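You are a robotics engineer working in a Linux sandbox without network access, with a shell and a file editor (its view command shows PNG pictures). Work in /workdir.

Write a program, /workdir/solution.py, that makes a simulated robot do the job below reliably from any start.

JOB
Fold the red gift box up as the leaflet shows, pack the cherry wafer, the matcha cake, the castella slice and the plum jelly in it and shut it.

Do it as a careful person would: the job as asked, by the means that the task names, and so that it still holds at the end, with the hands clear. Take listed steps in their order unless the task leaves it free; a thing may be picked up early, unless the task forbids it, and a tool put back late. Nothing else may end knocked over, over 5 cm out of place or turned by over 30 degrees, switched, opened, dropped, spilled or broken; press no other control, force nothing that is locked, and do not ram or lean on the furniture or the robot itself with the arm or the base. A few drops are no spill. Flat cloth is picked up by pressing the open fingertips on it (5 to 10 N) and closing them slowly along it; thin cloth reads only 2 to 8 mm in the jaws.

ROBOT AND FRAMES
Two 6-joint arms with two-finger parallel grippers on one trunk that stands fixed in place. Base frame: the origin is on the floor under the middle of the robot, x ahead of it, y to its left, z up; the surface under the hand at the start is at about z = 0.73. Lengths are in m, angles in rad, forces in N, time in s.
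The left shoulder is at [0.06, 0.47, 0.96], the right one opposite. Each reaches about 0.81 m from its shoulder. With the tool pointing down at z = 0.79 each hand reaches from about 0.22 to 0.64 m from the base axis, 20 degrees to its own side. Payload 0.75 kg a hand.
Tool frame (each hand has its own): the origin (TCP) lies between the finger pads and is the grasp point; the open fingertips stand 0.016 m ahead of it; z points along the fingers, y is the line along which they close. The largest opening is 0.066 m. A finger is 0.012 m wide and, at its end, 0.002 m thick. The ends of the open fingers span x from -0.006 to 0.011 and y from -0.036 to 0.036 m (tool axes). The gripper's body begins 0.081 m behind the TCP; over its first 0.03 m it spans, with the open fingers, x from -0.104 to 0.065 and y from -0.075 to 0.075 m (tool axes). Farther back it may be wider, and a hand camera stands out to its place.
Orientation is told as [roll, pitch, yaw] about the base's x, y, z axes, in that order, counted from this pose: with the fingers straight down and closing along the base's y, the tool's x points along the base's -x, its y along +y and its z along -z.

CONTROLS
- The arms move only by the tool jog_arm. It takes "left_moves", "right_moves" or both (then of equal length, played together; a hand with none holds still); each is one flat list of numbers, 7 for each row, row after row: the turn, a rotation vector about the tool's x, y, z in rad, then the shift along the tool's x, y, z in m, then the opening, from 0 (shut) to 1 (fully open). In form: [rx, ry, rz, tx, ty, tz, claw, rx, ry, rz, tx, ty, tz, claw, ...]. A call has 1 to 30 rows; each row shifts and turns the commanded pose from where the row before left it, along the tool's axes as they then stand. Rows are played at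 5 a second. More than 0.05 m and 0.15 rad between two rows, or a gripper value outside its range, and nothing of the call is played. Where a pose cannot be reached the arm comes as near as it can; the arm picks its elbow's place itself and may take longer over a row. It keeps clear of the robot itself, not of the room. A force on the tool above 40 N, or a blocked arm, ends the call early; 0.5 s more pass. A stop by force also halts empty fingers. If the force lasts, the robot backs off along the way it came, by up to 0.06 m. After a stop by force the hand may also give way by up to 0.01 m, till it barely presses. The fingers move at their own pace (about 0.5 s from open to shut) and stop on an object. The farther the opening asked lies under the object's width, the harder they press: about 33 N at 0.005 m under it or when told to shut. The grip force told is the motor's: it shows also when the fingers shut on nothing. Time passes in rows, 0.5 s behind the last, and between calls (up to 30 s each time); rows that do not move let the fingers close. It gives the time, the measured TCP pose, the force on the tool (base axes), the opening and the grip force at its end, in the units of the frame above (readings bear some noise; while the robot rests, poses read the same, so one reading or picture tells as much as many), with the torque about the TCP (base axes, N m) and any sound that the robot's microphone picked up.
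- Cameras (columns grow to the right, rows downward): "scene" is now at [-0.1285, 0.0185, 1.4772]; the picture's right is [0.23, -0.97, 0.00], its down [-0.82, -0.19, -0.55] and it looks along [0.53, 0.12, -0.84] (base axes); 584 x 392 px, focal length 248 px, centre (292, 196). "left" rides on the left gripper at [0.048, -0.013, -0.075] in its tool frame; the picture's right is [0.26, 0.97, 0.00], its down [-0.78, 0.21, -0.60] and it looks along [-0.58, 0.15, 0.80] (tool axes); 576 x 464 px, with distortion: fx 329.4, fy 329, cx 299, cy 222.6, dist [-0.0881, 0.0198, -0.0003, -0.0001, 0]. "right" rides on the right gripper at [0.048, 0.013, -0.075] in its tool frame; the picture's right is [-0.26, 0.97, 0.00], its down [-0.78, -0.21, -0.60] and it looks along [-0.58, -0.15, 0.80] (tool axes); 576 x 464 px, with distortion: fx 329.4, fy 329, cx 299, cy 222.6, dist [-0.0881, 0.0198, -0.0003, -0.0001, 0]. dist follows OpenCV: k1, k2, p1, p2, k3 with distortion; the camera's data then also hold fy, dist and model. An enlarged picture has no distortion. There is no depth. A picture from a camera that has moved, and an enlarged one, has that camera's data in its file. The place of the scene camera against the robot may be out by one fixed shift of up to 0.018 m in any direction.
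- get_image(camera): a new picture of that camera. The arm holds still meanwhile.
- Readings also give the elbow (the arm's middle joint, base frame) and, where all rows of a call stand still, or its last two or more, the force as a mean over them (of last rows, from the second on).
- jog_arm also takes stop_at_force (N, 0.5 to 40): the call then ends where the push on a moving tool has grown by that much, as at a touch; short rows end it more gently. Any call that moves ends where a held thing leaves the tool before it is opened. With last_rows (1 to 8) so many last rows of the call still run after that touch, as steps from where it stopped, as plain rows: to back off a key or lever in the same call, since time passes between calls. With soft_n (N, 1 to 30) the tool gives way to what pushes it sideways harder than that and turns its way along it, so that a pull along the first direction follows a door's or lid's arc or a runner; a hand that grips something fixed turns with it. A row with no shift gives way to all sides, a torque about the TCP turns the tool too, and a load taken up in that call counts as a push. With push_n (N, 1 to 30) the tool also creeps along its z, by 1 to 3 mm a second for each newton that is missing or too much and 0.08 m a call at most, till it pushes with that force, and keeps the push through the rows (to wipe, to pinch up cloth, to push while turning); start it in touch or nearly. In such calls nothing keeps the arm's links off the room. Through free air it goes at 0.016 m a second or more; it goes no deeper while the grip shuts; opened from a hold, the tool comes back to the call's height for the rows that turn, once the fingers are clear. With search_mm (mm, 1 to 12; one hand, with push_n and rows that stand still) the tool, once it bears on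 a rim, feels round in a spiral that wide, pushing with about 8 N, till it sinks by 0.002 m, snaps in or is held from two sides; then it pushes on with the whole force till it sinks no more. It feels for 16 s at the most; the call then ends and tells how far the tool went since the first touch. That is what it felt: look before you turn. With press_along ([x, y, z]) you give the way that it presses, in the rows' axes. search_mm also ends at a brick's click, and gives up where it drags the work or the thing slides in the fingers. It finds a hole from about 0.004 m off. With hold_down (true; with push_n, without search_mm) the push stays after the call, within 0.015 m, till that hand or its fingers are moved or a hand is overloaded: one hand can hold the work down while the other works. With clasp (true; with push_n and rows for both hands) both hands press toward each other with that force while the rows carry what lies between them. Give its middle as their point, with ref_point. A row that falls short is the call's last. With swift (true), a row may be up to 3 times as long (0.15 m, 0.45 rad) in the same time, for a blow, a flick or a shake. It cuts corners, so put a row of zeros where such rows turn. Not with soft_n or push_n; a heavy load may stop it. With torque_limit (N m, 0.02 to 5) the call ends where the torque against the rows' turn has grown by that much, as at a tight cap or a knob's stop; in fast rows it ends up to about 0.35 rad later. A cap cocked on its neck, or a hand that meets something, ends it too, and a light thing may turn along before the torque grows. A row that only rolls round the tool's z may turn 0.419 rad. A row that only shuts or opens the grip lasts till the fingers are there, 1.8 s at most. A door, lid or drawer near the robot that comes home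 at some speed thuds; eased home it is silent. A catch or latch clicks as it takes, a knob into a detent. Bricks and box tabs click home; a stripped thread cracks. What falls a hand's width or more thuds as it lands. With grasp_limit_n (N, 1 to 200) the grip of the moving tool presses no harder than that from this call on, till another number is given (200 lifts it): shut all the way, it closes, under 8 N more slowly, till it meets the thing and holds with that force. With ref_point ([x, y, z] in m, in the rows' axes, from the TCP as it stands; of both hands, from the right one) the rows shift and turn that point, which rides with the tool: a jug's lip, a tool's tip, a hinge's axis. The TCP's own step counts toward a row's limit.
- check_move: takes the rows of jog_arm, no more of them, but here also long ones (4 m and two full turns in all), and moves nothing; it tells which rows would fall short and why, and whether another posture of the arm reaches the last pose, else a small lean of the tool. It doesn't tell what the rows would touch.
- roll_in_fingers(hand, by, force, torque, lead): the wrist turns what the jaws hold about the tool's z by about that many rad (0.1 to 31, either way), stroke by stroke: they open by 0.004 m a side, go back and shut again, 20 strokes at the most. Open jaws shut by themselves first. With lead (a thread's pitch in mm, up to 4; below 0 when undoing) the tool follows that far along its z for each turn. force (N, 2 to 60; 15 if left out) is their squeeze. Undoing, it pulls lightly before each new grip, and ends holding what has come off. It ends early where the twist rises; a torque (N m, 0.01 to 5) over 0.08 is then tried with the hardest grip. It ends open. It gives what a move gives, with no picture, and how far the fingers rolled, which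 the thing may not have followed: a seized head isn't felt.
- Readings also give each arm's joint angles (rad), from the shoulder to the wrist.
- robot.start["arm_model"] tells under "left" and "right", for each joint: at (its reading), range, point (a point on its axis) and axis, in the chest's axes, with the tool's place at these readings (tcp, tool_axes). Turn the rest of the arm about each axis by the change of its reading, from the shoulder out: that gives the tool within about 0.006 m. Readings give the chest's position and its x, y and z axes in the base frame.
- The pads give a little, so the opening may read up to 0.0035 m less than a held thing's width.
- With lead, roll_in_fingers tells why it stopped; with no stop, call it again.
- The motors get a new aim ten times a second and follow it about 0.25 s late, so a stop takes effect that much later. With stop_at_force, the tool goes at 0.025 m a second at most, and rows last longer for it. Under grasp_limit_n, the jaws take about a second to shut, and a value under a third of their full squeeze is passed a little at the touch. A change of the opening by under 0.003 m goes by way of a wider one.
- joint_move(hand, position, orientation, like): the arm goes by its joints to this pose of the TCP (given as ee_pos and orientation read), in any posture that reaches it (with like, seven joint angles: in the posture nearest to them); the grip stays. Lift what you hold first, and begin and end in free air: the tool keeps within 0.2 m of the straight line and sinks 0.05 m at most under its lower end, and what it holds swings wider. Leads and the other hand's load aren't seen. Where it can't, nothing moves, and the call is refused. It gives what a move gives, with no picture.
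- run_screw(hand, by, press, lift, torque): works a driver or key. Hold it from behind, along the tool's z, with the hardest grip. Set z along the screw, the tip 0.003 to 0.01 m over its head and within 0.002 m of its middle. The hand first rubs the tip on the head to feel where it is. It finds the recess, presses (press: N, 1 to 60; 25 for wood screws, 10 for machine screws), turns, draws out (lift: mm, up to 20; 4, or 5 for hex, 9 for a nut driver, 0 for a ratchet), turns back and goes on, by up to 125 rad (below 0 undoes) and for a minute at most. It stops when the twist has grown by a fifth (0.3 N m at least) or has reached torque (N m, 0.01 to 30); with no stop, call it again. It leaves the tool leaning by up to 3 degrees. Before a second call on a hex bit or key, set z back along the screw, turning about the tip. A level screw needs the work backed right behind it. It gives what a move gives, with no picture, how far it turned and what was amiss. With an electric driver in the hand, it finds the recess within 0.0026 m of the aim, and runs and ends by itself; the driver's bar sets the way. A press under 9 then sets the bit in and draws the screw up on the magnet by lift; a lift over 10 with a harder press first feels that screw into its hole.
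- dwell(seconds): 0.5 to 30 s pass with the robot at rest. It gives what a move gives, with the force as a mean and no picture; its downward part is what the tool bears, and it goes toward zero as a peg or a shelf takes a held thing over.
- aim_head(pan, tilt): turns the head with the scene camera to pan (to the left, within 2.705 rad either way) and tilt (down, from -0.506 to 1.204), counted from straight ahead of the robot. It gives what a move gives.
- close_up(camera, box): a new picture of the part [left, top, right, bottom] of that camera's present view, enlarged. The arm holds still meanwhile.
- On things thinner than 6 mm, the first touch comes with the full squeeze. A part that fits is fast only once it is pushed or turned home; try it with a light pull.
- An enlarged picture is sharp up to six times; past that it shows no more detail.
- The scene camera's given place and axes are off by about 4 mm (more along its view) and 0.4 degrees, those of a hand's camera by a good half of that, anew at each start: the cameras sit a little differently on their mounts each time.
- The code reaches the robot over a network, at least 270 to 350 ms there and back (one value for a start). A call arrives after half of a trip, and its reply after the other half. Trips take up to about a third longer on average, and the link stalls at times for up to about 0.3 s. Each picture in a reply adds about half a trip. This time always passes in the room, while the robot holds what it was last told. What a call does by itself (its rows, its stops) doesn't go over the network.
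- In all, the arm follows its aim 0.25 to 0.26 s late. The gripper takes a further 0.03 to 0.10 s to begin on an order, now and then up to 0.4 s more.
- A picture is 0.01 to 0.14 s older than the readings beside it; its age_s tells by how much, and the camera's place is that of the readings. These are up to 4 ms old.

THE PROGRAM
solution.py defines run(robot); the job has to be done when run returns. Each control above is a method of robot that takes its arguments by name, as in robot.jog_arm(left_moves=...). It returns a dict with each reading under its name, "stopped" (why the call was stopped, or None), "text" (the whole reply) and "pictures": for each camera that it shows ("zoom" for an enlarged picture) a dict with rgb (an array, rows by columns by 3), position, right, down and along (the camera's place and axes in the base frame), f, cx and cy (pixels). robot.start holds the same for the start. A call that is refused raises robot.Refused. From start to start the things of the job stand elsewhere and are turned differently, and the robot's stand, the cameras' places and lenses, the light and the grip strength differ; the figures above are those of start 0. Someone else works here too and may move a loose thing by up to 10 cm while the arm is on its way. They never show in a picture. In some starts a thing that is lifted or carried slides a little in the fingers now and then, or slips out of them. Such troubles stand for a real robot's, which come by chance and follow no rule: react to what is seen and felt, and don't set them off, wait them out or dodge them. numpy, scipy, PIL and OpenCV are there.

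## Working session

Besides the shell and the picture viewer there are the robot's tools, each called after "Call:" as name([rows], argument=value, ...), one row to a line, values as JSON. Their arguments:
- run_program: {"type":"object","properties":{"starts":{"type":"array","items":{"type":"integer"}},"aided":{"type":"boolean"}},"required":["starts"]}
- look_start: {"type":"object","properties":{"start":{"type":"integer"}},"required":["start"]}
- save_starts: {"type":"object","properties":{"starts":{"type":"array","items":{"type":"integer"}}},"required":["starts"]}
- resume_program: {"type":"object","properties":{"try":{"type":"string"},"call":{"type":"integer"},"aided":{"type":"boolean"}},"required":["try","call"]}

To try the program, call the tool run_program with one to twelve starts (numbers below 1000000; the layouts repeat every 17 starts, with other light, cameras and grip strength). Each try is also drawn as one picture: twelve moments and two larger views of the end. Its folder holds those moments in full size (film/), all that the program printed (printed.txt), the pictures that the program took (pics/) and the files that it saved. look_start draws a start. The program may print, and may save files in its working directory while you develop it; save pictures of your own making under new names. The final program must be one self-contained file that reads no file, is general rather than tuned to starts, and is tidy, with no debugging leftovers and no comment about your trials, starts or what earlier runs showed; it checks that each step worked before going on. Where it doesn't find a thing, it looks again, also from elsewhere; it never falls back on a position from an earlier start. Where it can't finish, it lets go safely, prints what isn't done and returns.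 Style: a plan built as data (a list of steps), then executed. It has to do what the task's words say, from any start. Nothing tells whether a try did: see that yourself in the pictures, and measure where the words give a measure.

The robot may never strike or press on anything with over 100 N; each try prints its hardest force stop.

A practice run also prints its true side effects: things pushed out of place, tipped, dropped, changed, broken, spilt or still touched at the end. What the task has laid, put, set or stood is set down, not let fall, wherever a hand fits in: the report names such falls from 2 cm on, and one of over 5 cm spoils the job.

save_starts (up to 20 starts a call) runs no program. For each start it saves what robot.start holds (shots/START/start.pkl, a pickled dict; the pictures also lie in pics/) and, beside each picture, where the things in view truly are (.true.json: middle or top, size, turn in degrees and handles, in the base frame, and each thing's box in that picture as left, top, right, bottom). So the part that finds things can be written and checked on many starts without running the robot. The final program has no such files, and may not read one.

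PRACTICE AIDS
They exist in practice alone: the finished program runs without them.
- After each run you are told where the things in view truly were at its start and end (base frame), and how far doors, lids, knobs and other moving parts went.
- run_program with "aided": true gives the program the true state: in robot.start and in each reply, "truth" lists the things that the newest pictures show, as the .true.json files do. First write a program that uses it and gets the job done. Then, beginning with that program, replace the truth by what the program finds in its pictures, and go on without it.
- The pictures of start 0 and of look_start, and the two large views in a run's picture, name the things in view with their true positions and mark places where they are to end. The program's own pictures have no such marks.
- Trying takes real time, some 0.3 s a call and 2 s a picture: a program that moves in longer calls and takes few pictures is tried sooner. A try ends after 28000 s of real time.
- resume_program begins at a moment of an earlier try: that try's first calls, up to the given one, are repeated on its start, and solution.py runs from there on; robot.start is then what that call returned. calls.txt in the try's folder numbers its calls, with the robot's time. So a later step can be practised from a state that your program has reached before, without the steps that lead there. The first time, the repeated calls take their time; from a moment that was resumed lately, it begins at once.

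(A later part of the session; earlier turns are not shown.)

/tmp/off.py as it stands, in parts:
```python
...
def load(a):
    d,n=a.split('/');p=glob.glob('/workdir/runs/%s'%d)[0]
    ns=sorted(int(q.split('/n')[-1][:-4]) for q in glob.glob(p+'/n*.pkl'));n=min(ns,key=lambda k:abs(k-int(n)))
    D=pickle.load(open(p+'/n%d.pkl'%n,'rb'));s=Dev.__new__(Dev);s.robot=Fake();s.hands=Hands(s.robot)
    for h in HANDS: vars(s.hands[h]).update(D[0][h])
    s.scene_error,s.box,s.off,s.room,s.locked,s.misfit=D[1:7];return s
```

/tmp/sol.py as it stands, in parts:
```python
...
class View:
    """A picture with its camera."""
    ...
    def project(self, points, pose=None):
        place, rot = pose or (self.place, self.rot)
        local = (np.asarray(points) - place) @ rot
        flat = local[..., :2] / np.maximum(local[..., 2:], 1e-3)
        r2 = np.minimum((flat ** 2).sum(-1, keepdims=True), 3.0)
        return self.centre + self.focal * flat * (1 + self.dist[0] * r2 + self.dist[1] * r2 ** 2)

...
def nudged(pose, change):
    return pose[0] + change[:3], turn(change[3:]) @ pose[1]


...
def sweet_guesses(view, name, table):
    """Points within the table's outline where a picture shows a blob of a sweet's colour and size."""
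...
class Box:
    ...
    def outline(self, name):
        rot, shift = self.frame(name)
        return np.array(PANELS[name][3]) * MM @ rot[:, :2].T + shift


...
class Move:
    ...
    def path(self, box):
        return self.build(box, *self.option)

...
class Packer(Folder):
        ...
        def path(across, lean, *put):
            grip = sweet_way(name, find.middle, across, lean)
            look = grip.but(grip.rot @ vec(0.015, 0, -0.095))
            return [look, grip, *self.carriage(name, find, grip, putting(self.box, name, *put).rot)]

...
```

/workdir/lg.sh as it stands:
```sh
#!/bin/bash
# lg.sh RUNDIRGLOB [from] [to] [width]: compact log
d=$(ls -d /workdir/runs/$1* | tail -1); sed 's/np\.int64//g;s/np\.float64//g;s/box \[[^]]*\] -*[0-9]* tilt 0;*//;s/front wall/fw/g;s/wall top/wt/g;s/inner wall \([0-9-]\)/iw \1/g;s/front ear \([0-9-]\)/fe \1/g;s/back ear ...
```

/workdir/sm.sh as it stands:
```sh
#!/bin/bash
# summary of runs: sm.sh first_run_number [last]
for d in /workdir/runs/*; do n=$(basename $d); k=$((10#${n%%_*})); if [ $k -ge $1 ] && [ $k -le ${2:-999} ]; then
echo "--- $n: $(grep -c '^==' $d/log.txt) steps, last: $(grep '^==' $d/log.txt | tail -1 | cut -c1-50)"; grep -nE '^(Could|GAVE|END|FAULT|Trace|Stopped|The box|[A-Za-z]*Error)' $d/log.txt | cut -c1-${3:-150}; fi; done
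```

```bash
cd /workdir && ./sm.sh 80 80 130; cat /tmp/off.py; cat /tmp/rm2.py; cat dev.py
```

```text
--- 080_start23: 24 steps, last: == shut the lid 1494 #549  box [0.337, -0.045, 0.7
14:Could not yet loosen the near side: the pictures don't show it done.
200:END cpu 204 1549 #573  box [0.338, -0.044, 0.731] 5 tilt 0; plum j [0.373, -0.078, 0.742] 3 tilt 0; wall top 93.3; inner wall 
--- 080_start27: 25 steps, last: == shut the lid 1621 #585  box [0.386, -0.038, 0.7
11:Could not yet loosen the near side: the pictures don't show it done.
105:FAULT stopped in row 11 (left hand): the held thing left the tool; the commanded pose is now the measured one
108:Could not yet stand the near wing up: the pictures don't show it done.
214:END cpu 197 1675 #609  box [0.387, -0.037, 0.731] 8 tilt 0; plum j [0.424, -0.066, 0.742] -83 tilt 0; wall top 90.7; inner wal
--- 080_start32: 26 steps, last: == shut the lid 1724 #613  box [0.464, -0.163, 0.7
14:Could not yet loosen the near side: the pictures don't show it done.
23:Could not yet loosen the near side: the pictures don't show it done.
107:FAULT stopped in row 28 (right hand): the held thing left the tool; the commanded pose is now the measured one
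212:Could not yet shut the lid: the box has been moved.
230:END cpu 234 1805 #646  box [0.404, -0.06, 0.731] 4 tilt 0; plum j [0.433, -0.086, 0.742] -88 tilt 0; wall top 90.3; inner wall
--- 080_start33: 25 steps, last: == crease the far wing 1546 #562  box [0.374, -0.0
11:Could not yet loosen the near side: the pictures don't show it done.
20:Could not yet loosen the near side: the pictures don't show it done.
177:Could not yet crease the far wing: the box has been moved.
184:Could not yet crease the far wing: the box has been moved.
191:Could not yet crease the far wing: the box has been moved.
198:Could not yet crease the far wing: the box has been moved.
205:Could not yet crease the far wing: the box has been moved.
212:Could not yet crease the far wing: the box has been moved.
219:Could not yet crease the far wing: the box has been moved.
226:Could not yet crease the far wing: the box has been moved.
227:GAVE UP crease the far wing the box has been moved
--- 080_start34: 27 steps, last: == pack the matcha cake 1601 #623  box [0.379, -0.
166:Could not yet pack the cherry wafer: DROPPED on purpose.
179:Could not yet pack the matcha cake: the matcha cake is not to be seen.
183:Could not yet pack the matcha cake: the matcha cake is not to be seen.
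187:Could not yet pack the matcha cake: the matcha cake is not to be seen.
191:Could not yet pack the matcha cake: the matcha cake is not to be seen.
195:Could not yet pack the matcha cake: the matcha cake is not to be seen.
199:Could not yet pack the matcha cake: the matcha cake is not to be seen.
203:Could not yet pack the matcha cake: the matcha cake is not to be seen.
207:Could not yet pack the matcha cake: the matcha cake is not to be seen.
208:GAVE UP pack the matcha cake the matcha cake is not to be seen
--- 080_start35: 26 steps, last: == shut the lid 1687 #614  box [0.352, -0.07, 0.73
17:Could not yet loosen the near side: the pictures don't show it done.
122:FAULT stopped in row 5 (left hand): the held thing left the tool; the commanded pose is now the measured one
125:Could not yet stand the near wing up: the pictures don't show it done.
217:Could not yet raise the back wall: the pictures don't show it done.
235:END cpu 213 1741 #638  box [0.353, -0.07, 0.731] 5 tilt 0; plum j [0.391, -0.101, 0.742] -173 tilt 0; wall top 89.2; inner wal
--- 080_start37: 36 steps, last: == pack the plum jelly 2251 #963  box [0.356, -0.0
91:FAULT stopped in row 28 (right hand): the held thing left the tool; the commanded pose is now the measured one
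169:Could not yet pack the matcha cake: DROPPED on purpose.
190:Could not yet pack the castella slice: DROPPED on purpose.
200:Could not yet pack the castella slice: the castella slice lay so that the jaws could not take it.
210:Could not yet pack the castella slice: the castella slice lay so that the jaws could not take it.
219:Could not yet pack the castella slice: the castella slice lay so that the jaws could not take it.
228:Could not yet pack the castella slice: the castella slice lay so that the jaws could not take it.
237:Could not yet pack the castella slice: the castella slice lay so that the jaws could not take it.
247:Could not yet pack the castella slice: the castella slice lay so that the jaws could not take it.
263:Could not yet pack the plum jelly: the plum jelly lay so that the jaws could not take it.
270:Could not yet pack the plum jelly: the plum jelly lay so that the jaws could not take it.
277:Could not yet pack the plum jelly: the plum jelly lay so that the jaws could not take it.
284:Could not yet pack the plum jelly: the plum jelly lay so that the jaws could not take it.
291:Could not yet pack the plum jelly: the plum jelly lay so that the jaws could not take it.
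298:Could not yet pack the plum jelly: the plum jelly lay so that the jaws could not take it.
305:Could not yet pack the plum jelly: the plum jelly lay so that the jaws could not take it.
312:Could not yet pack the plum jelly: the plum jelly lay so that the jaws could not take it.
313:GAVE UP pack the plum jelly the plum jelly lay so that the jaws could not take it
--- 080_start39: 30 steps, last: == shut the lid 1797 #701  box [0.346, -0.04, 0.73
11:Could not yet loosen the near side: the pictures don't show it done.
100:FAULT stopped in row 6 (right hand): the held thing left the tool; the commanded pose is now the measured one
118:Could not yet stand the near wing up: the left hand did not get under the near wing.
170:Could not yet pack the cherry wafer: DROPPED on purpose.
186:Could not yet pack the matcha cake: DROPPED on purpose.
191:FAULT stopped in row 8 (right hand): the held thing left the tool; the commanded pose is now the measured one
194:Could not yet pack the matcha cake: a move ended early (stopped in row 8 (right hand): the held thing left the tool; the comma
219:Could not yet pack the plum jelly: DROPPED on purpose.
227:Could not yet pack the plum jelly: the plum jelly lay so that the jaws could not take it.
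256:END cpu 223 1850 #725  box [0.348, -0.038, 0.731] 6 tilt 0; plum j [0.387, -0.061, 0.742] -175 tilt 0; wall top 93.2; lid flap
--- 080_start41: 26 steps, last: == shut the lid 1717 #628  box [0.36, 0.09, 0.731]
114:Could not yet stand the near wing up: the right hand did not get under the near wing.
174:Could not yet pack the matcha cake: the matcha cake lay so that the jaws could not take it.
184:Could not yet pack the matcha cake: the pictures don't show it done.
233:END cpu 237 1795 #661  box [0.357, 0.084, 0.731] 179 tilt 0; plum j [0.391, 0.042, 0.742] 178 tilt 0; wall top 92.1; inner wal
--- 080_start43: 24 steps, last: == shut the lid 1532 #545  box [0.389, 0.061, 0.73
14:Could not yet loosen the near side: the pictures don't show it done.
90:FAULT stopped in row 28 (left hand): the held thing left the tool; the commanded pose is now the measured one
91:FAULT stopped in row 2 (left hand): the held thing left the tool; the commanded pose is now the measured one
197:END cpu 206 1587 #569  box [0.39, 0.059, 0.731] 173 tilt 0; plum j [0.418, 0.018, 0.742] -9 tilt 0; wall top 90.5; inner wall 
--- 080_start45: 28 steps, last: == pack the matcha cake 1630 #626  box [0.382, 0.0
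14:Could not yet loosen the near side: the pictures don't show it done.
162:Could not yet pack the cherry wafer: DROPPED on purpose.
178:Could not yet pack the matcha cake: DROPPED on purpose.
182:Could not yet pack the matcha cake: the matcha cake is not to be seen.
186:Could not yet pack the matcha cake: the matcha cake is not to be seen.
190:Could not yet pack the matcha cake: the matcha cake is not to be seen.
194:Could not yet pack the matcha cake: the matcha cake is not to be seen.
198:Could not yet pack the matcha cake: the matcha cake is not to be seen.
202:Could not yet pack the matcha cake: the matcha cake is not to be seen.
206:Could not yet pack the matcha cake: the matcha cake is not to be seen.
207:GAVE UP pack the matcha cake the matcha cake is not to be seen
--- 080_start46: 23 steps, last: == shut the lid 1462 #542  box [0.389, -0.052, 0.7
208:END cpu 209 1515 #566  box [0.391, -0.051, 0.731] 7 tilt 0; plum j [0.43, -0.081, 0.742] -82 tilt 0; wall top 93.7; inner wall
import sys,re;sys.path.insert(0,'/workdir')
from exp import *
class Fake:
    Refused=KeyError
    def __init__(s): s.start=pickle.load(open('/workdir/shots/0/start.pkl','rb'));s.n=0
def load(a):
    d,n=a.split('/');p=glob.glob('/workdir/runs/%s'%d)[0]
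    ns=sorted(int(q.split('/n')[-1][:-4]) for q in glob.glob(p+'/n*.pkl'));n=min(ns,key=lambda k:abs(k-int(n)))
    D=pickle.load(open(p+'/n%d.pkl'%n,'rb'));s=Dev.__new__(Dev);s.robot=Fake();s.hands=Hands(s.robot)
    for h in HANDS: vars(s.hands[h]).update(D[0][h])
    s.scene_error,s.box,s.off,s.room,s.locked,s.misfit=D[1:7];return s
import sys,re,json;sys.path.insert(0,'/workdir')
from exp import *
from PIL import Image
def pic(f):
    d=json.load(open(f[:-4]+'.json'));d['rgb']=np.array(Image.open(f).convert('RGB'));return d
ims=[]
for p in sorted(glob.glob('/workdir/runs/%s_*'%sys.argv[1])):
  for last in (1,):
    ns=sorted(int(q.split('/n')[-1][:-4]) for q in glob.glob(p+'/n*.pkl'))
    D=pickle.load(open(p+'/n%d.pkl'%ns[-1],'rb'));box=D[2]
    f=sorted(glob.glob(p+'/pics/*_scene.png'))[-1]
    v=View(pic(f));v.place,v.rot=nudged(v.told,D[1])
    room=Room(v,[box.outline(n) for n in PANELS])
    im=np.zeros((160,300,3),np.uint8);im[...,1]=np.clip(room.to_any*3000,0,160);im[room.to_any==0]=(255,255,255)
    for nme in PANELS: cv2.polylines(im,[np.round((box.outline(nme)[:,:2]-Room.CORNER)/Room.CELL).astype(np.int32)[:,::-1]],True,(255,0,0))
    cv2.polylines(im,[np.round((room.outline[:,0]-Room.CORNER)/Room.CELL).astype(np.int32)[:,::-1]],True,(0,0,255))
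    im=cv2.resize(im[::-1,::-1],None,fx=1.5,fy=1.5,interpolation=0);cv2.putText(im,p[-2:],(5,20),0,0.7,(255,0,255),2);ims.append(im);print(p,room.front)
while len(ims)%3: ims.append(ims[0]*0)
Image.fromarray(np.vstack([np.hstack(ims[k:k+3]) for k in range(0,len(ims),3)])).save('/workdir/pics/s.png')
import json,numpy as np,cv2
from PIL import Image
def load(path):
    c=json.load(open(path.replace('.png','.json')))
    c={k:(np.array(v) if isinstance(v,list) else v) for k,v in c.items()}
    c['rgb']=np.array(Image.open(path).convert('RGB'))
    return c
def proj(c,X):
    d=np.asarray(X)-c['position']
    z=d@c['along'];x=d@c['right']/z;y=d@c['down']/z
    if 'dist' in c:
        k1,k2,p1,p2,k3=c['dist'];r2=x*x+y*y;s=1+k1*r2+k2*r2*r2+k3*r2**3
        x,y=x*s+2*p1*x*y+p2*(r2+2*x*x),y*s+p1*(r2+2*y*y)+2*p2*x*y
    return np.stack([c['cx']+c['f']*x,c['cy']+c.get('fy',c['f'])*y],-1)
def rect(c,o,yaw,ur,vr,z,s=3):
    v=np.arange(vr[1],vr[0],-1/s)/1000;u=np.arange(ur[1],ur[0],-1/s)/1000
    V,U=np.meshgrid(v,u)
    X=np.stack([o[0]+U*np.cos(yaw)-V*np.sin(yaw),o[1]+U*np.sin(yaw)+V*np.cos(yaw),0*U+z],-1)
    p=(proj(c,X)-0.5).astype(np.float32)
    return cv2.remap(c['rgb'],p[...,0],p[...,1],cv2.INTER_CUBIC)
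def sheet(paths,out,cols=3,scale=1.0):
    ims=[Image.open(p).convert('RGB') if isinstance(p,str) else Image.fromarray(p) for p in paths]
    ims=[i.resize((int(i.width*scale),int(i.height*scale)),Image.LANCZOS) for i in ims]
    w=max(i.width for i in ims);h=max(i.height for i in ims)
    cols=min(cols,len(ims))
    W=Image.new('RGB',(w*cols,h*((len(ims)+cols-1)//cols)))
    for j,i in enumerate(ims): W.paste(i,((j%cols)*w,(j//cols)*h))
    W.save(out)
if __name__=='__main__':
    import sys
    sheet(sys.argv[3:],'/workdir/pics/s.png',int(sys.argv[1]),float(sys.argv[2]))
```

```bash
cd /workdir && ./lg.sh 080_start34 155 186 170; ls runs/080_start34/pics | tail -40; grep -n "" runs/080_start34/calls.txt | sed -n '505,530p' | cut -c1-140
```

```text
 staged 0.0 [('r', 'near side', 0, 1, -15), ('l', -20, 1, -40)]
tipped 1320 #466 r lag [0.1 0.8 2.7] w1.6 box [0.377, -0.082, 0.739] 5 tilt 4; iw 85.8; wt 93.4 
scoop 1328 #469 l lag [-2.4 -3. 0.3] w1.8 lid flap 44.8; iw 85.8; wt 93.4 
free 1351 #477 l lag [ 1. -0.1 -1.5] w34.8 lid flap 52.2 
LOC [380. -74. 5.] mis 0.002 err [-0.3 -0.1 -0. ] wt 93-7 iw 86+8 *flap 52+0
== pack the cherry wafer 1354 #480 wt 93.3; iw 85.8 
 staged 0.0 [('l', -1, 20)]
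 sweet cherry wafer 0.8 0.94 [-1. -1. 0.]
grip 1377 #493 l lag [-0.1 -1.9 -1.9] w51.3 cherry [0.333, 0.403, 0.743] -74 tilt 0; Rwing 97.2; wt 93.3; iw 85.8 
LOC [380. -74. 5.] mis 0.001 err [ 0.1 -0.1 0. ] wt 93-7 iw 86+8
 packed? cherry wafer 0.77 [ 0. -40. 0.]
Could not yet pack the cherry wafer: DROPPED on purpose.
== pack the cherry wafer 1400 #503 cherry [0.341, -0.082, 0.742] 6 tilt 180; wt 93.3; iw 85.8; Rwing 97.2 
 staged 0.0 [('r', 1, 0)]
 sweet cherry wafer 0.76 0.9 [0. 0. 0.]
grip 1436 #517 r lag [-0.5 -1.5 -0.8] w51.5 cherry [0.341, -0.082, 0.742] 6 tilt 180; iw 85.8; wt 93.3 
leg 1440 #518 r lag [-1.3 1.7 0.2] w51.5 cherry [0.339, -0.041, 0.806] 3 tilt 180; wt 93.3; iw 85.8 
 held 0.85 [1. 1. 0.]
leg 1443 #520 r lag [-1.8 1.2 0.9] w51.5 cherry [0.339, -0.042, 0.743] 3 tilt 180; iw 85.8; wt 93.3 
LOC [380. -74. 5.] mis 0.001 err [ 0.2 -0.1 0.1] wt 93-7 iw 86+8
 packed? cherry wafer 0.78 [-1. 0. 0.]
== pack the matcha cake 1452 #525 cherry [0.339, -0.042, 0.742] 3 tilt 180; wt 93.3; iw 85.8; Rwing 97.2 
LOC [380. -74. 5.] mis 0.001 err [ 0. -0.1 0.1] wt 93-7 iw 86+8
 packed? matcha cake 0.0 [-49. -41. 0.]
Could not yet pack the matcha cake: the matcha cake is not to be seen.
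== pack the matcha cake 1475 #539 matcha [0.465, -0.408, 0.743] 78 tilt 0; wt 93.3; iw 85.8; Rwing 97.2 
LOC [380. -74. 5.] mis 0.001 err [ 0. -0.1 0.1] wt 93-7 iw 86+8
 packed? matcha cake 0.0 [-49. -41. 0.]
Could not yet pack the matcha cake: the matcha cake is not to be seen.
== pack the matcha cake 1497 #553 matcha [0.465, -0.408, 0.743] 78 tilt 0; wt 93.3; iw 85.8; Rwing 97.2 
LOC [380. -74. 5.] mis 0.001 err [-0. -0.1 -0.1] wt 93-7 iw 86+8
 packed? matcha cake 0.0 [-49. -41. 0.]
650_right.json
650_right.png
652_scene.json
652_scene.png
653_zoom.json
653_zoom.png
654_zoom.json
654_zoom.png
655_scene.json
655_scene.png
657_left.json
657_left.png
659_left.json
659_left.png
662_right.json
662_right.png
664_right.json
664_right.png
666_scene.json
666_scene.png
667_zoom.json
667_zoom.png
668_zoom.json
668_zoom.png
669_scene.json
669_scene.png
671_left.json
671_left.png
673_left.json
673_left.png
676_right.json
676_right.png
678_right.json
678_right.png
680_scene.json
680_scene.png
681_zoom.json
681_zoom.png
682_zoom.json
682_zoom.png
505:505 1406.9 s close_up
506:506 1414.7 s jog_arm
507:507 1415.0 s close_up
508:508 1415.5 s get_image
509:509 1424.6 s jog_arm
510:510 1426.3 s jog_arm
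511:511 1427.3 s jog_arm
512:512 1428.8 s jog_arm
513:513 1430.0 s jog_arm
514:514 1431.1 s jog_arm
515:515 1432.1 s jog_arm
516:516 1433.2 s jog_arm
517:517 1436.0 s jog_arm
518:518 1440.2 s jog_arm
519:519 1440.5 s get_image
520:520 1443.3 s jog_arm
521:521 1446.9 s jog_arm
522:522 1452.2 s jog_arm
523:523 1452.6 s get_image
524:524 1453.1 s close_up
525:525 1457.2 s close_up
526:526 1458.2 s get_image
527:527 1460.0 s jog_arm
528:528 1460.3 s get_image
529:529 1463.4 s jog_arm
530:530 1463.8 s get_image
```

```bash
cd /workdir && P=runs/080_start34/pics; python3 dev.py 3 1.0 $P/669_scene.png $P/676_right.png $P/678_right.png; cat > /tmp/pic.py <<'E'
import sys,re,json;sys.path.insert(0,'/workdir');sys.path.insert(0,'/tmp')
from exp import *
from PIL import Image
from off import load
def pic(f):
    d=json.load(open(f[:-4]+'.json'));d['rgb']=np.array(Image.open(f).convert('RGB'));return d
def scene(s,f):
    v=View(pic(f));v.place,v.rot=nudged(v.told,s.scene_error);return v
E
cat > /tmp/a1.py <<'E'
from pic import *
s=load('080_start34/600');v=scene(s,'/workdir/runs/080_start34/pics/669_scene.png')
print(s.room.outline[:,0])
print(cv2.pointPolygonTest(s.room.outline,(0.465,-0.408),True))
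print(sweet_guesses(v,'matcha cake',s.room.outline))
p=v.project(vec(0.465,-0.408,0.75)).astype(int)
print(cv2.cvtColor(v.smooth/255,cv2.COLOR_RGB2HSV)[p[1]-2:p[1]+3,p[0]])
E
cd /tmp && python3 a1.py
```

```text
[[ 0.895 -0.015]
 [ 0.545  0.69 ]
 [ 0.47   0.695]
 [ 0.415  0.695]
 [ 0.385  0.69 ]
 [ 0.37   0.685]
 [ 0.35   0.675]
 [ 0.32   0.66 ]
 [ 0.28   0.62 ]
 [ 0.255  0.57 ]
 [ 0.25   0.555]
 [ 0.25   0.225]
 [ 0.265  0.015]
 [ 0.27  -0.04 ]
 [ 0.28  -0.145]
 [ 0.285 -0.175]
 [ 0.295 -0.18 ]
 [ 0.31  -0.185]
 [ 0.38  -0.185]
 [ 0.855 -0.17 ]
 [ 0.895 -0.15 ]]
-0.2255717553256242
[]
[[81.4142  0.4471  0.7842]
 [82.7324  0.4762  0.7437]
 [83.2156  0.459   0.7692]
 [82.9304  0.4317  0.8146]
 [82.5573  0.4682  0.7513]]
```

View /workdir/pics/s.png

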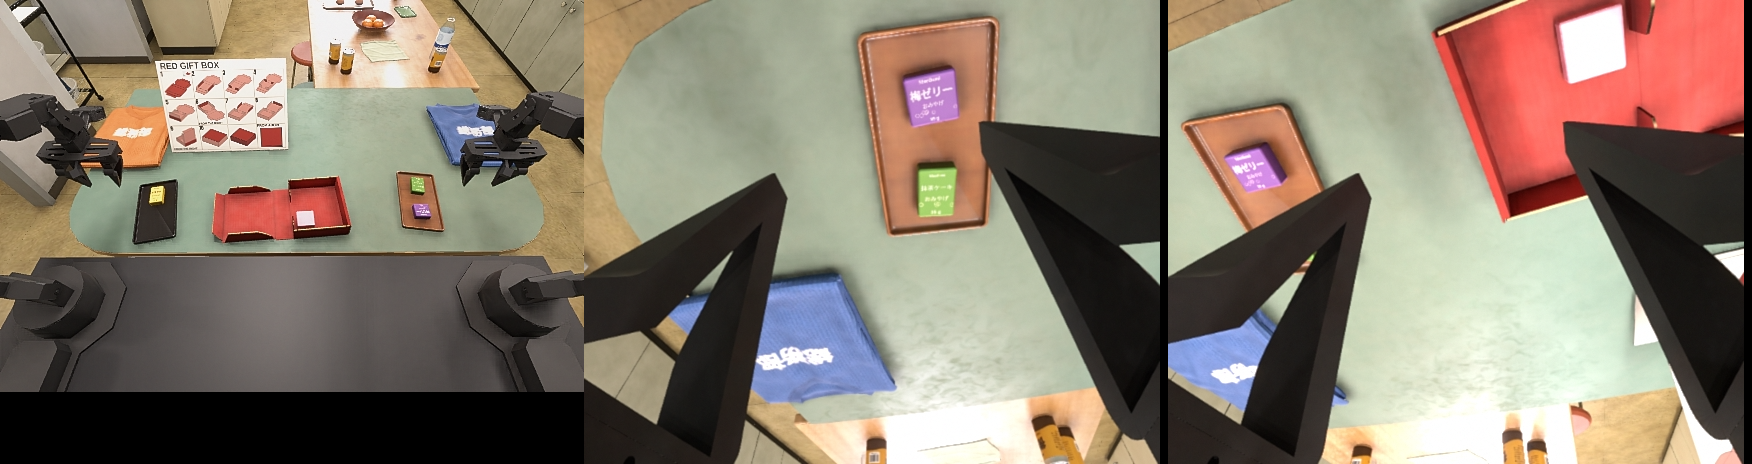

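```bash
cat > /tmp/a2.py <<'E'
from pic import *
s=load('080_start34/600');v=scene(s,'/workdir/runs/080_start34/pics/669_scene.png')
for y in (0.6,0.5,0.25,0.0,-0.25,-0.3,-0.55,-0.65):
  for x in (0.3,0.55):
    p=v.project(vec(x,y,0.73)).astype(int);rgb=v.smooth[p[1],p[0]]
    print(x,y,rgb,'hue %.3f'%((rgb[1]-rgb[::2].mean())/rgb.sum()),'g/r %.3f'%(rgb[1]/rgb[0]),rgb.sum())
E
cd /tmp && python3 a2.py; cd /workdir; python3 /tmp/rm2.py 080
```

```text
0.3 0.6 [133.19   149.5352 129.7794] hue 0.044 g/r 1.123 412.50455
0.55 0.6 [17.1741 11.8464  9.8239] hue -0.043 g/r 0.690 38.84433
0.3 0.5 [119.8574 136.4394 115.5143] hue 0.050 g/r 1.138 371.81113
0.55 0.5 [87.8349 97.4029 81.3799] hue 0.048 g/r 1.109 266.6177
0.3 0.25 [141.0367 157.4168 136.5782] hue 0.043 g/r 1.116 435.03168
0.55 0.25 [157.5168 177.1537 153.0326] hue 0.045 g/r 1.125 487.7032
0.3 0.0 [152.7379  68.4073  61.3839] hue -0.137 g/r 0.448 282.5292
0.55 0.0 [170.1241 187.7955 164.7865] hue 0.039 g/r 1.104 522.70605
0.3 -0.25 [153.8948 160.4906 136.0957] hue 0.034 g/r 1.043 450.48108
0.55 -0.25 [169.4282 180.6451 154.0843] hue 0.037 g/r 1.066 504.15756
0.3 -0.3 [154.4628 162.7582 137.7486] hue 0.037 g/r 1.054 454.96964
0.55 -0.3 [166.6444 175.8098 149.8077] hue 0.036 g/r 1.055 492.2619
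0.3 -0.55 [136.8843 143.2466 120.8517] hue 0.036 g/r 1.046 400.9825
0.55 -0.55 [134.8277 140.958  118.3751] hue 0.036 g/r 1.045 394.16083
0.3 -0.65 [144.4004 152.2735 128.6244] hue 0.037 g/r 1.055 425.29828
0.55 -0.65 [100.1006 103.9736  89.4773] hue 0.031 g/r 1.039 293.5515
/workdir/runs/080_start23 0.245
/workdir/runs/080_start27 0.24000000000000002
/workdir/runs/080_start32 0.23500000000000001
/workdir/runs/080_start33 0.24000000000000002
/workdir/runs/080_start34 0.245
/workdir/runs/080_start35 0.23500000000000001
/workdir/runs/080_start37 0.24000000000000002
/workdir/runs/080_start39 0.24000000000000002
/workdir/runs/080_start41 0.24000000000000002
/workdir/runs/080_start43 0.24000000000000002
/workdir/runs/080_start45 0.23500000000000001
/workdir/runs/080_start46 0.24000000000000002
```

View /workdir/pics/s.png

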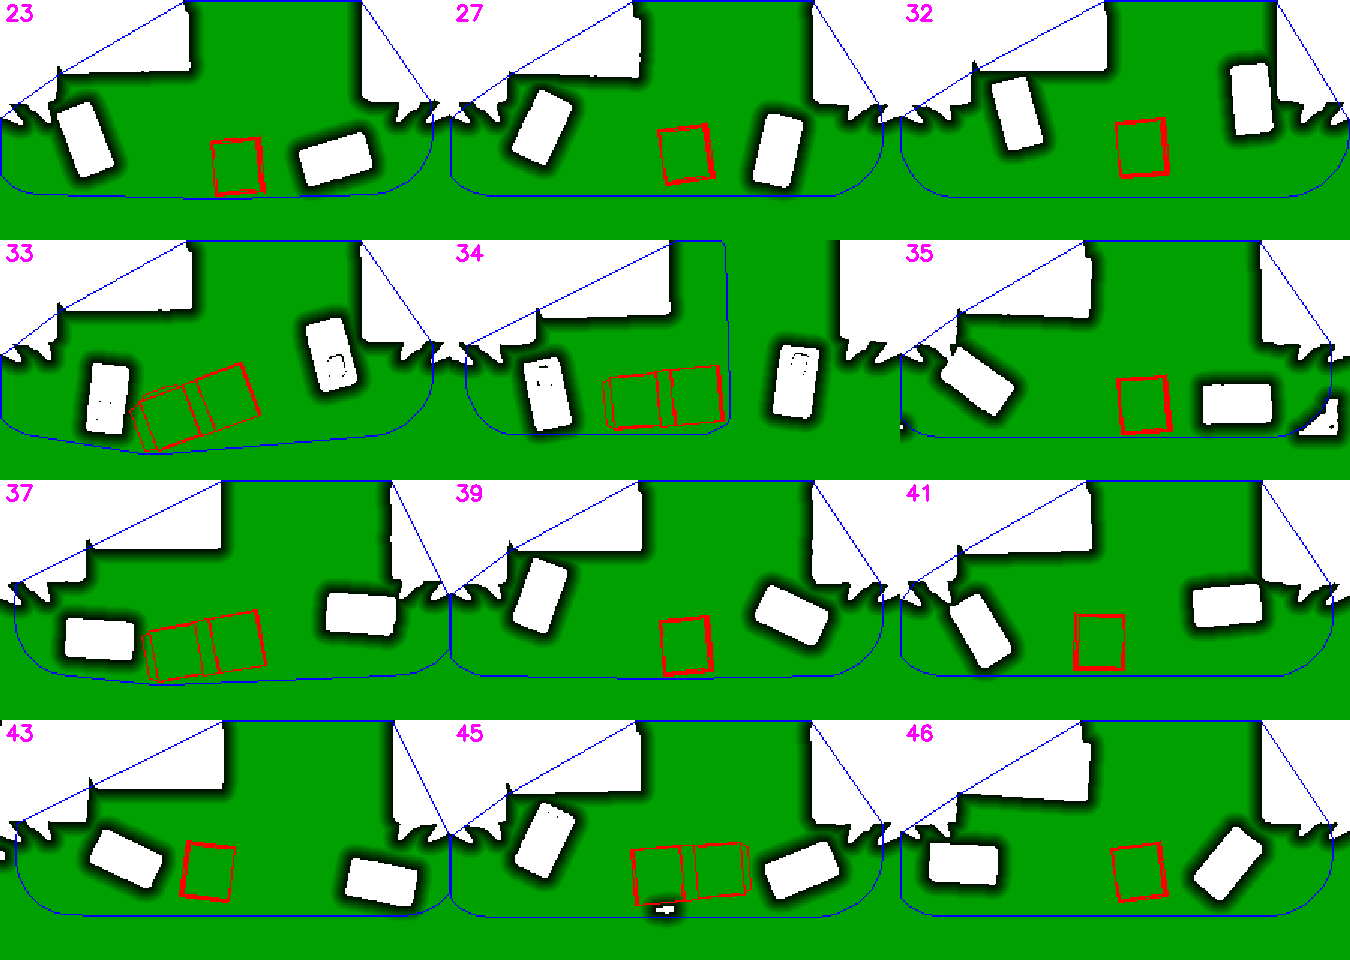

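```bash
cd /workdir && ./lg.sh 080_start37 186 278 150; echo; ./lg.sh 080_start41 166 196 150
```

```text
 sweet castella slice 0.76 0.97 [-2. -1. 0.]
grip 1504 #559 l lag [ 1.5 -2.2 -0.1] w37.4 castel [0.36, 0.357, 0.744] 174 tilt 0; Lwing 96.9; wt 89.8 
LOC [383. -38. 10.] mis 0.001 err [-0.4 0.7 -0.2] 
 packed? castella slice 0.33 [ 44. -11. 0.]
Could not yet pack the castella slice: DROPPED on purpose.
== pack the castella slice 1522 #569 castel [0.45, -0.003, 0.752] -46 tilt 90; Lwing 96.9; wt 89.8; iw 89.4; Lside 89.8 
 staged 0.0 [('l', 1, -20)]
 sweet castella slice 0.38 0.51 [-34. -2. 0.]
 sweet castella slice 0.51 0.52 [ 24. -15. 0.]
 sweet castella slice 0.52 0.51 [-23. 17. 0.]
 survey 0.63 [ 9. -4. 15.] [-0.87 -0.15 0.47]
nudged 1600 #605 l lag [ 0.6 -1.3 -0.7] w12.1 castel [0.451, -0.003, 0.752] -84 tilt 90; wt 89.8; iw 89.4; Lside 89.8 
LOC [383. -39. 10.] mis 0.001 err [-0.2 0.5 -0.2] 
 packed? castella slice 0.34 [ 44. -10. 0.]
Could not yet pack the castella slice: the castella slice lay so that the jaws could not take it.
== pack the castella slice 1608 #611 castel [0.451, -0.003, 0.752] -84 tilt 90; Lwing 96.9; wt 89.8; iw 89.4 
 staged 0.3 [('l', -1, 20)]
 sweet castella slice 0.38 0.51 [-35. -2. 0.]
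 sweet castella slice 0.51 0.53 [ 18. -16. 0.]
 sweet castella slice 0.53 0.52 [-3. 2. 0.]
 survey 0.67 [-3. 13. 12.] [-0.9 -0.11 0.42]
nudged 1675 #645 l lag [11.6 -3.2 13.2] w12.5 castel [0.426, -0.004, 0.752] -107 tilt 90; wt 89.7; iw 89.4 
LOC [363. -43. 11.] mis 0.001 err [-0.6 -0. -0.1] 
 packed? castella slice 0.37 [ 44. -10. 0.]
Could not yet pack the castella slice: the castella slice lay so that the jaws could not take it.
== pack the castella slice 1683 #651 castel [0.43, -0.006, 0.752] -80 tilt 90; Lwing 96.9; wt 89.7; iw 89.4 
 staged 0.0 [('r', 1, 20)]
 sweet castella slice 0.38 0.51 [-30. 1. 0.]
 sweet castella slice 0.51 0.52 [ 3. -1. 0.]
 survey 0.69 [ 8. 2. 10.] [-0.85 0.02 0.52]
nudged 1747 #683 r lag [-0.7 -1.1 3.8] w12.2 castel [0.427, -0.007, 0.752] -80 tilt 90; wt 89.7; iw 89.4 
LOC [359. -44. 10.] mis 0.000 err [-0.6 0.4 -0.2] 
 packed? castella slice 0.38 [ 44. -10. 0.]
Could not yet pack the castella slice: the castella slice lay so that the jaws could not take it.
== pack the castella slice 1755 #689 castel [0.427, -0.007, 0.752] -80 tilt 90; wt 89.7; iw 89.4 
 staged 0.0 [('r', -1, -20)]
 sweet castella slice 0.38 0.51 [-27. 0. 0.]
 sweet castella slice 0.51 0.52 [3. 0. 0.]
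 survey 0.7 [9. 2. 9.] [-0.88 0.04 0.47]
nudged 1818 #721 r lag [-0.7 -1.5 4.3] w12.0 castel [0.424, -0.008, 0.752] -80 tilt 90; wt 89.7; iw 89.4 
LOC [355. -44. 10.] mis 0.001 err [-1.5 0.2 -0.2] 
 packed? castella slice 0.35 [ 44. -10. 0.]
Could not yet pack the castella slice: the castella slice lay so that the jaws could not take it.
== pack the castella slice 1826 #727 castel [0.424, -0.008, 0.752] -80 tilt 90; wt 89.7; iw 89.4 
 staged 0.3 [('r', 1, 20)]
 sweet castella slice 0.39 0.51 [-25. 0. 0.]
 sweet castella slice 0.51 0.52 [ 2. -1. 0.]
 survey 0.7 [ 9. 4. 10.] [-0.86 -0. 0.51]
nudged 1890 #760 r lag [ 3.5 -2.2 8.5] w11.4 castel [0.412, -0.005, 0.754] 10 tilt 117; wt 89.7; iw 89.4 
LOC [358. -42. 10.] mis 0.001 err [-0.7 0.5 -0. ] 
 packed? castella slice 0.38 [45. -6. 0.]
Could not yet pack the castella slice: the castella slice lay so that the jaws could not take it.
== pack the castella slice 1899 #766 castel [0.422, -0.003, 0.752] -42 tilt 90; wt 89.7; iw 89.4 
 staged 0.3 [('l', 1, -20)]
 sweet castella slice 0.38 0.51 [-34. -2. 0.]
 sweet castella slice 0.51 0.53 [ 18. -16. 0.]
 sweet castella slice 0.53 0.51 [-4. 1. 0.]
 survey 0.66 [-4. 12. 14.] [-0.91 -0.1 0.41]
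nudged 1969 #800 l lag [-1.7 -1.5 -0. ] w12.1 castel [0.405, -0.027, 0.752] 2 tilt 144; wt 89.7; iw 89.4 
LOC [359. -43. 10.] mis 0.001 err [-0.5 0.8 -0. ] 
 packed? castella slice 0.71 [ 7. -23. 0.]
Could not yet pack the castella slice: the castella slice lay so that the jaws could not take it.
== pack the castella slice 1977 #806 castel [0.398, -0.027, 0.742] 1 tilt 180; wt 89.7; iw 89.4 
 staged 0.3 [('r', -1, -20)]
 sweet castella slice 0.69 0.9 [1. 1. 0.]
grip 2001 #819 r lag [-1.2 0.6 2.6] w37.5 castel [0.397, -0.026, 0.743] 1 tilt 180; iw 89.4; wt 89.7 
leg 2005 #820 r lag [ 0.4 -1.2 2.8] w37.5 castel [0.385, -0.007, 0.81] 12 tilt 180; wt 89.7; iw 89.4 
 held 0.88 [1. 1. 0.]
leg 2008 #822 r lag [-0. -1.1 3.5] w37.5 castel [0.385, -0.008, 0.746] 12 tilt 180; iw 89.4; wt 89.7 
LOC [359. -44. 10.] mis 0.001 err [-0.9 0. -0.3] 
 packed? castella slice 0.7 [ 3. -2. 0.]
== pack the plum jelly 2016 #827 castel [0.385, -0.008, 0.742] 12 tilt 180; wt 89.7; iw 89.4 
 staged 0.0 [('r', 1, 0)]
 sweet plum jelly 0.71 0.89 [-1. 0. 0.]
nudged 2041 #840 r lag [ 1.3 -1.6 4.3] w11.7 plum j [0.437, -0.497, 0.743] -180 tilt 0; wt 89.7; iw 89.4 
LOC [359. -44. 10.] mis 0.001 err [-0.9 0. -0.3] 
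 packed? plum jelly 0.0 [-52. -37. 0.]
Could not yet pack the plum jelly: the plum jelly lay so that the jaws could not take it.
== pack the plum jelly 2049 #846 plum j [0.437, -0.497, 0.743] -180 tilt 0; wt 89.7; iw 89.4 
 staged 0.0 [('r', -1, 0)]
 sweet plum jelly 0.71 0.88 [-2. 1. 0.]
nudged 2076 #861 r lag [ 2. -1.4 6.2] w11.5 plum j [0.437, -0.497, 0.743] -180 tilt 0; wt 89.7; iw 89.4 
LOC [359. -44. 10.] mis 0.001 err [-0.9 0. -0.3] 
 packed? plum jelly 0.0 [-52. -37. 0.]
Could not yet pack the plum jelly: the plum jelly lay so that the jaws could not take it.
== pack the plum jelly 2084 #867 plum j [0.437, -0.497, 0.743] -180 tilt 0; wt 89.7; iw 89.4 
 staged 0.0 [('r', 1, 20)]
 sweet plum jelly 0.71 0.89 [-1. 1. 0.]
nudged 2112 #883 r lag [ 8.1 5.1 10.2] w11.5 plum j [0.442, -0.529, 0.743] -180 tilt 0; wt 89.7; iw 89.4 
LOC [359. -44. 10.] mis 0.001 err [-0.9 0.1 -0.3] 
 packed? plum jelly 0.0 [-52. -37. 0.]
Could not yet pack the plum jelly: the plum jelly lay so that the jaws could not take it.
== pack the plum jelly 2121 #889 plum j [0.431, -0.529, 0.743] 179 tilt 0; wt 89.7; iw 89.4 

 place 3.5 -> 0.1 [ 0.36 -0.08 15.001]
 slide ('near side', -40, 1, -15, 'left') 0.0
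LOC [360. -81. 15.] mis 0.000 err [-0.2 0.7 0.1] wt 92-6 iw 87+7
 staged 0.0 [('r', -1, -20)]
 sweet matcha cake 0.69 0.87 [-3. 1. 0.]
nudged 1473 #522 r lag [0.2 0.6 0.1] w12.4 matcha [0.437, -0.323, 0.743] -173 tilt 0; back wall 2.2; wt 92.1 
LOC [360. -82. 15.] mis 0.001 err [-0.2 0.3 -0.1] wt 92-6 iw 87+7
 packed? matcha cake 0.0 [-32. 55. 0.]
Could not yet pack the matcha cake: the matcha cake lay so that the jaws could not take it.
== pack the matcha cake 1483 #528 matcha [0.44, -0.322, 0.743] -174 tilt 0; wt 92.1; iw 87.1 
 staged 0.3 [('r', 1, 20)]
 sweet matcha cake 0.71 0.83 [-5. 6. 0.]
grip 1525 #541 r lag [-1. -2. 0.6] w43.3 matcha [0.44, -0.321, 0.744] -175 tilt 0; back wall 2.2; wt 92.1 
leg 1529 #542 r lag [-2.5 -0.4 -0.2] w40.1 matcha [0.314, 0.053, 0.802] 166 tilt 11; Rbe 92.3; back wall 2.2; wt 92.1; iw 87.1 
 held 0.68 [-2. 15. 0.]
leg 1532 #544 r lag [ 0.6 -1.1 4.4] w39.7 matcha [0.32, 0.068, 0.743] 166 tilt 2; Rbe 92.3; iw 87.1; back wall 2.2; wt 92.1 
LOC [360. -82. 15.] mis 0.004 err [-0.3 0.3 -0. ] wt 92-6 iw 87+7
 packed? matcha cake 0.72 [ 6. -13. 0.]
Could not yet pack the matcha cake: the pictures don't show it done.
== pack the matcha cake 1541 #549 matcha [0.32, 0.068, 0.742] 166 tilt 0; wt 92.1; iw 87.1; Lwing 96.1 
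 staged 0.0 [('l', 1, 0)]
 sweet matcha cake 0.72 0.87 [-4. -2. 0.]
grip 1566 #562 l lag [-3.2 -1.7 -5.4] w39.5 matcha [0.317, 0.069, 0.742] 166 tilt 0; Rbe 92.3; back wall 2.2; iw 87.1; wt 92.1 
leg 1570 #563 l lag [-3.3 1.4 -3.9] w39.5 matcha [0.314, 0.058, 0.796] 166 tilt 0; Rbe 92.3; back wall 2.2; wt 92.1; iw 87.1 
 held 0.86 [0. 0. 0.]
leg 1573 #565 l lag [-5.3 -0.7 0.7] w39.5 matcha [0.312, 0.06, 0.742] 166 tilt 0; Rbe 92.3; back wall 2.2; iw 87.1; wt 92.1 
LOC [360. -82. 15.] mis 0.004 err [-0.3 0.3 -0. ] wt 92-6 iw 87+7
 packed? matcha cake 0.71 [-3. -3. 0.]
== pack the castella slice 1583 #570 matcha [0.312, 0.061, 0.742] 166 tilt 0; wt 92.1; iw 87.1; Lwing 96.1 
 staged 0.0 [('l', 1, 0)]
 sweet castella slice 0.8 0.95 [-4. -3. 0.]
```

```bash
cd /workdir && grep -n "" runs/080_start37/calls.txt | sed -n '827,842p' | cut -c1-140; grep -n "" runs/080_start41/calls.txt | sed -n '508,523p' | cut -c1-140; ls runs/080_start37/pics/*right.png | tail -12; ls runs/080_start41/pics/*right.png | tail -8; python3 - <<'E'
import json
T=json.load(open('/workdir/shots/3/pics/000_scene.true.json')) if False else None
import glob
f=glob.glob('/workdir/shots/3/**/*scene.true.json',recursive=True)[0]
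for t in json.load(open(f)) if isinstance(json.load(open(f)),list) else json.load(open(f))['things']:
    if 'gift box ' not in t['name']: print({k:v for k,v in t.items() if k!='box'})
E
```

```text
827:827 2019.7 s close_up
828:828 2020.4 s get_image
829:829 2020.9 s close_up
830:830 2026.5 s jog_arm
831:831 2026.8 s close_up
832:832 2027.3 s get_image
833:833 2030.3 s jog_arm
834:834 2031.3 s jog_arm
835:835 2032.7 s jog_arm
836:836 2035.0 s jog_arm
837:837 2036.4 s jog_arm
838:838 2037.9 s jog_arm
839:839 2039.1 s jog_arm
840:840 2040.9 s jog_arm
841:841 2042.8 s jog_arm
842:842 2044.4 s jog_arm
508:508 1452.3 s jog_arm
509:509 1453.6 s jog_arm
510:510 1455.1 s jog_arm
511:511 1456.4 s jog_arm
512:512 1457.5 s jog_arm
513:513 1458.6 s jog_arm
514:514 1459.8 s jog_arm
515:515 1463.6 s jog_arm
516:516 1465.2 s jog_arm
517:517 1466.7 s jog_arm
518:518 1468.0 s jog_arm
519:519 1469.1 s jog_arm
520:520 1470.2 s jog_arm
521:521 1471.5 s jog_arm
522:522 1473.4 s jog_arm
523:523 1476.1 s jog_arm
runs/080_start37/pics/796_right.png
runs/080_start37/pics/820_right.png
runs/080_start37/pics/822_right.png
runs/080_start37/pics/856_right.png
runs/080_start37/pics/866_right.png
runs/080_start37/pics/877_right.png
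runs/080_start37/pics/896_right.png
runs/080_start37/pics/917_right.png
runs/080_start37/pics/939_right.png
runs/080_start37/pics/958_right.png
runs/080_start37/pics/976_right.png
runs/080_start37/pics/994_right.png
runs/080_start41/pics/037_right.png
runs/080_start41/pics/040_right.png
runs/080_start41/pics/042_right.png
runs/080_start41/pics/548_right.png
runs/080_start41/pics/574_right.png
runs/080_start41/pics/584_right.png
runs/080_start41/pics/637_right.png
runs/080_start41/pics/647_right.png
{'name': 'red gift box', 'centre': [0.495, -0.038, 0.731], 'size': [0.183, 0.163, 0.003], 'yaw': 12.0, 'tilt': 0, 'foot_top_z': [0.73, 0.733]}
{'name': 'cherry wafer', 'centre': [0.364, 0.458, 0.743], 'size': [0.052, 0.052, 0.019], 'yaw': 179.0, 'tilt': 0, 'foot_top_z': [0.734, 0.753]}
{'name': 'matcha cake', 'centre': [0.445, -0.398, 0.743], 'size': [0.04, 0.06, 0.019], 'yaw': 171.0, 'tilt': 0, 'foot_top_z': [0.734, 0.753]}
{'name': 'castella slice', 'centre': [0.357, 0.359, 0.743], 'size': [0.038, 0.062, 0.019], 'yaw': 174.0, 'tilt': 0, 'foot_top_z': [0.734, 0.753]}
{'name': 'plum jelly', 'centre': [0.437, -0.497, 0.743], 'size': [0.046, 0.046, 0.019], 'yaw': -180.0, 'tilt': 0, 'foot_top_z': [0.734, 0.753]}
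```

```bash
cd /workdir && P=runs/080_start41/pics; python3 dev.py 3 0.9 $P/548_right.png $P/574_right.png $P/584_right.png; ./lg.sh 080_start41 1 4 250;  ./lg.sh 080_start37 1 2 250; grep -h "^grip" runs/080_*/log.txt | sed 's/np\.float64//g' | cut -c1-60 | awk '{$2="";$3="";print}' | tr '\n' '|' | sed 's/grip  *//g;s/lag //g;s/  */ /g'
```

```text
calib [0.4549 0.1468 3.206 ] scene [ 2.4 -6.8 -7.9 -6.2 -0.6 2. ] chi 32.872763201071024 190 shots [7, 7]
LOC [ 455. -147. -4.] mis 0.001 err [0. 0. 0.] 
== loosen the near side 73 #40 
 place 36.6 -> 0.4 [ 0.4 -0.1 -35.003]
calib [ 0.498 -0.0353 0.2105] scene [ 3.2 -2.9 -7.4 -0.4 -0.8 0.5] chi 32.730179484434615 190 shots [7, 7]
LOC [499. -35. 12.] mis 0.001 err [0. 0. 0.] 
l [-1.9 0. -2.1] w51.3 box [0.337, -0.|r [-1.8 0.1 -0.3] w39.3 box [0.337, -0.|l [ 0.5 -1.2 -2.2] w37.5 box [0.337, -0.|r [-2.3 0.2 -0.3] w45.6 box [0.337, -0.|l [ 0. 0.8 -0.1] w51.1 box [0.384, -0.|r [-1.6 0.4 -2.8] w39.6 box [0.384, -0.|l [ 1.3 1.5 -0.1] w37.4 box [0.384, -0.|r [ 0.7 0.6 -2.7] w45.9 box [0.384, -0.|l [ 0.3 -1. -1. ] w51.4 box [0.423, -0.|r [-4.3 1.9 -2.6] w39.6 box [0.423, -0.|l [ 1.7 1.3 -0.3] w37.4 box [0.4, -0.04|r [-3.4 -0.5 -3.7] w45.2 box [0.4, -0.04|l [-0.1 -1.9 -1.9] w51.3 box [0.379, -0.|r [-0.5 -1.5 -0.8] w51.5 box [0.379, -0.|l [-1. -0. -1.4] w51.5 box [0.349, -0.|r [-1.5 0.1 0. ] w39.5 box [0.349, -0.|l [ 1.8 -0.6 -1. ] w37.8 box [0.349, -0.|r [-1.8 0.4 0. ] w45.6 box [0.349, -0.|l [ 1.7 -1. 0. ] w51.6 box [0.4, -0.05|r [-1.9 1.3 -0.3] w39.2 box [0.398, -0.|r [-0. -2.2 0.3] w39.6 box [0.398, -0.|l [ 1.5 -2.2 -0.1] w37.4 box [0.379, -0.|r [-1.2 0.6 2.6] w37.5 box [0.356, -0.|l [-1.2 0.3 -0.6] w51.2 box [0.342, -0.|l [-2. -0.1 -1.7] w51.1 box [0.342, -0.|r [-1. -2.6 0.3] w39.3 box [0.342, -0.|r [-2.2 -4.1 -3.2] w39.4 box [0.342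, -0.|r [-0.2 -5.4 -4.5] w39.3 box [0.342, -0.|l [-1.2 2. -3. ] w37.4 box [0.342, -0.|r [-1.5 -0.1 -2.2] w45.9 box [0.342, -0.|r [1.6 0.3 1.1] w45.1 box [0.342, -0.033|l [-4.5 -0.1 -3.2] w51.2 box [0.413, 0.1|r [-1. -2. 0.6] w43.3 box [0.359, 0.0|l [-3.2 -1.7 -5.4] w39.5 box [0.359, 0.0|l [-4.2 0.5 -2.3] w37.6 box [0.359, 0.0|r [-0. -1.2 -0.1] w45.5 box [0.359, 0.0|l [ 0.6 -1.1 -1.8] w51.5 box [0.384, 0.0|r [ 0.5 -1.3 0.5] w39.4 box [0.384, 0.0|l [-0.1 -1.1 -0.8] w37.4 box [0.384, 0.0|r [ 0.8 -2.1 -1. ] w46.0 box [0.384, 0.0|l [ 0.3 1.5 -1.6] w51.2 box [0.382, 0.0|l [-0.6 -0.3 -2.2] w51.5 box [0.382, 0.0|r [ 0.6 -2.5 -2.5] w39.6 box [0.382, 0.0|l [-1.4 -2.8 -0.7] w51.5 box [0.387, -0.|r [ 0.2 -0.3 -0.2] w39.5 box [0.386, -0.|l [-0.5 -0.9 0.1] w37.3 box [0.386, -0.|r [-0.7 -0.2 1.5] w45.5 box [0.386, -0.|
```

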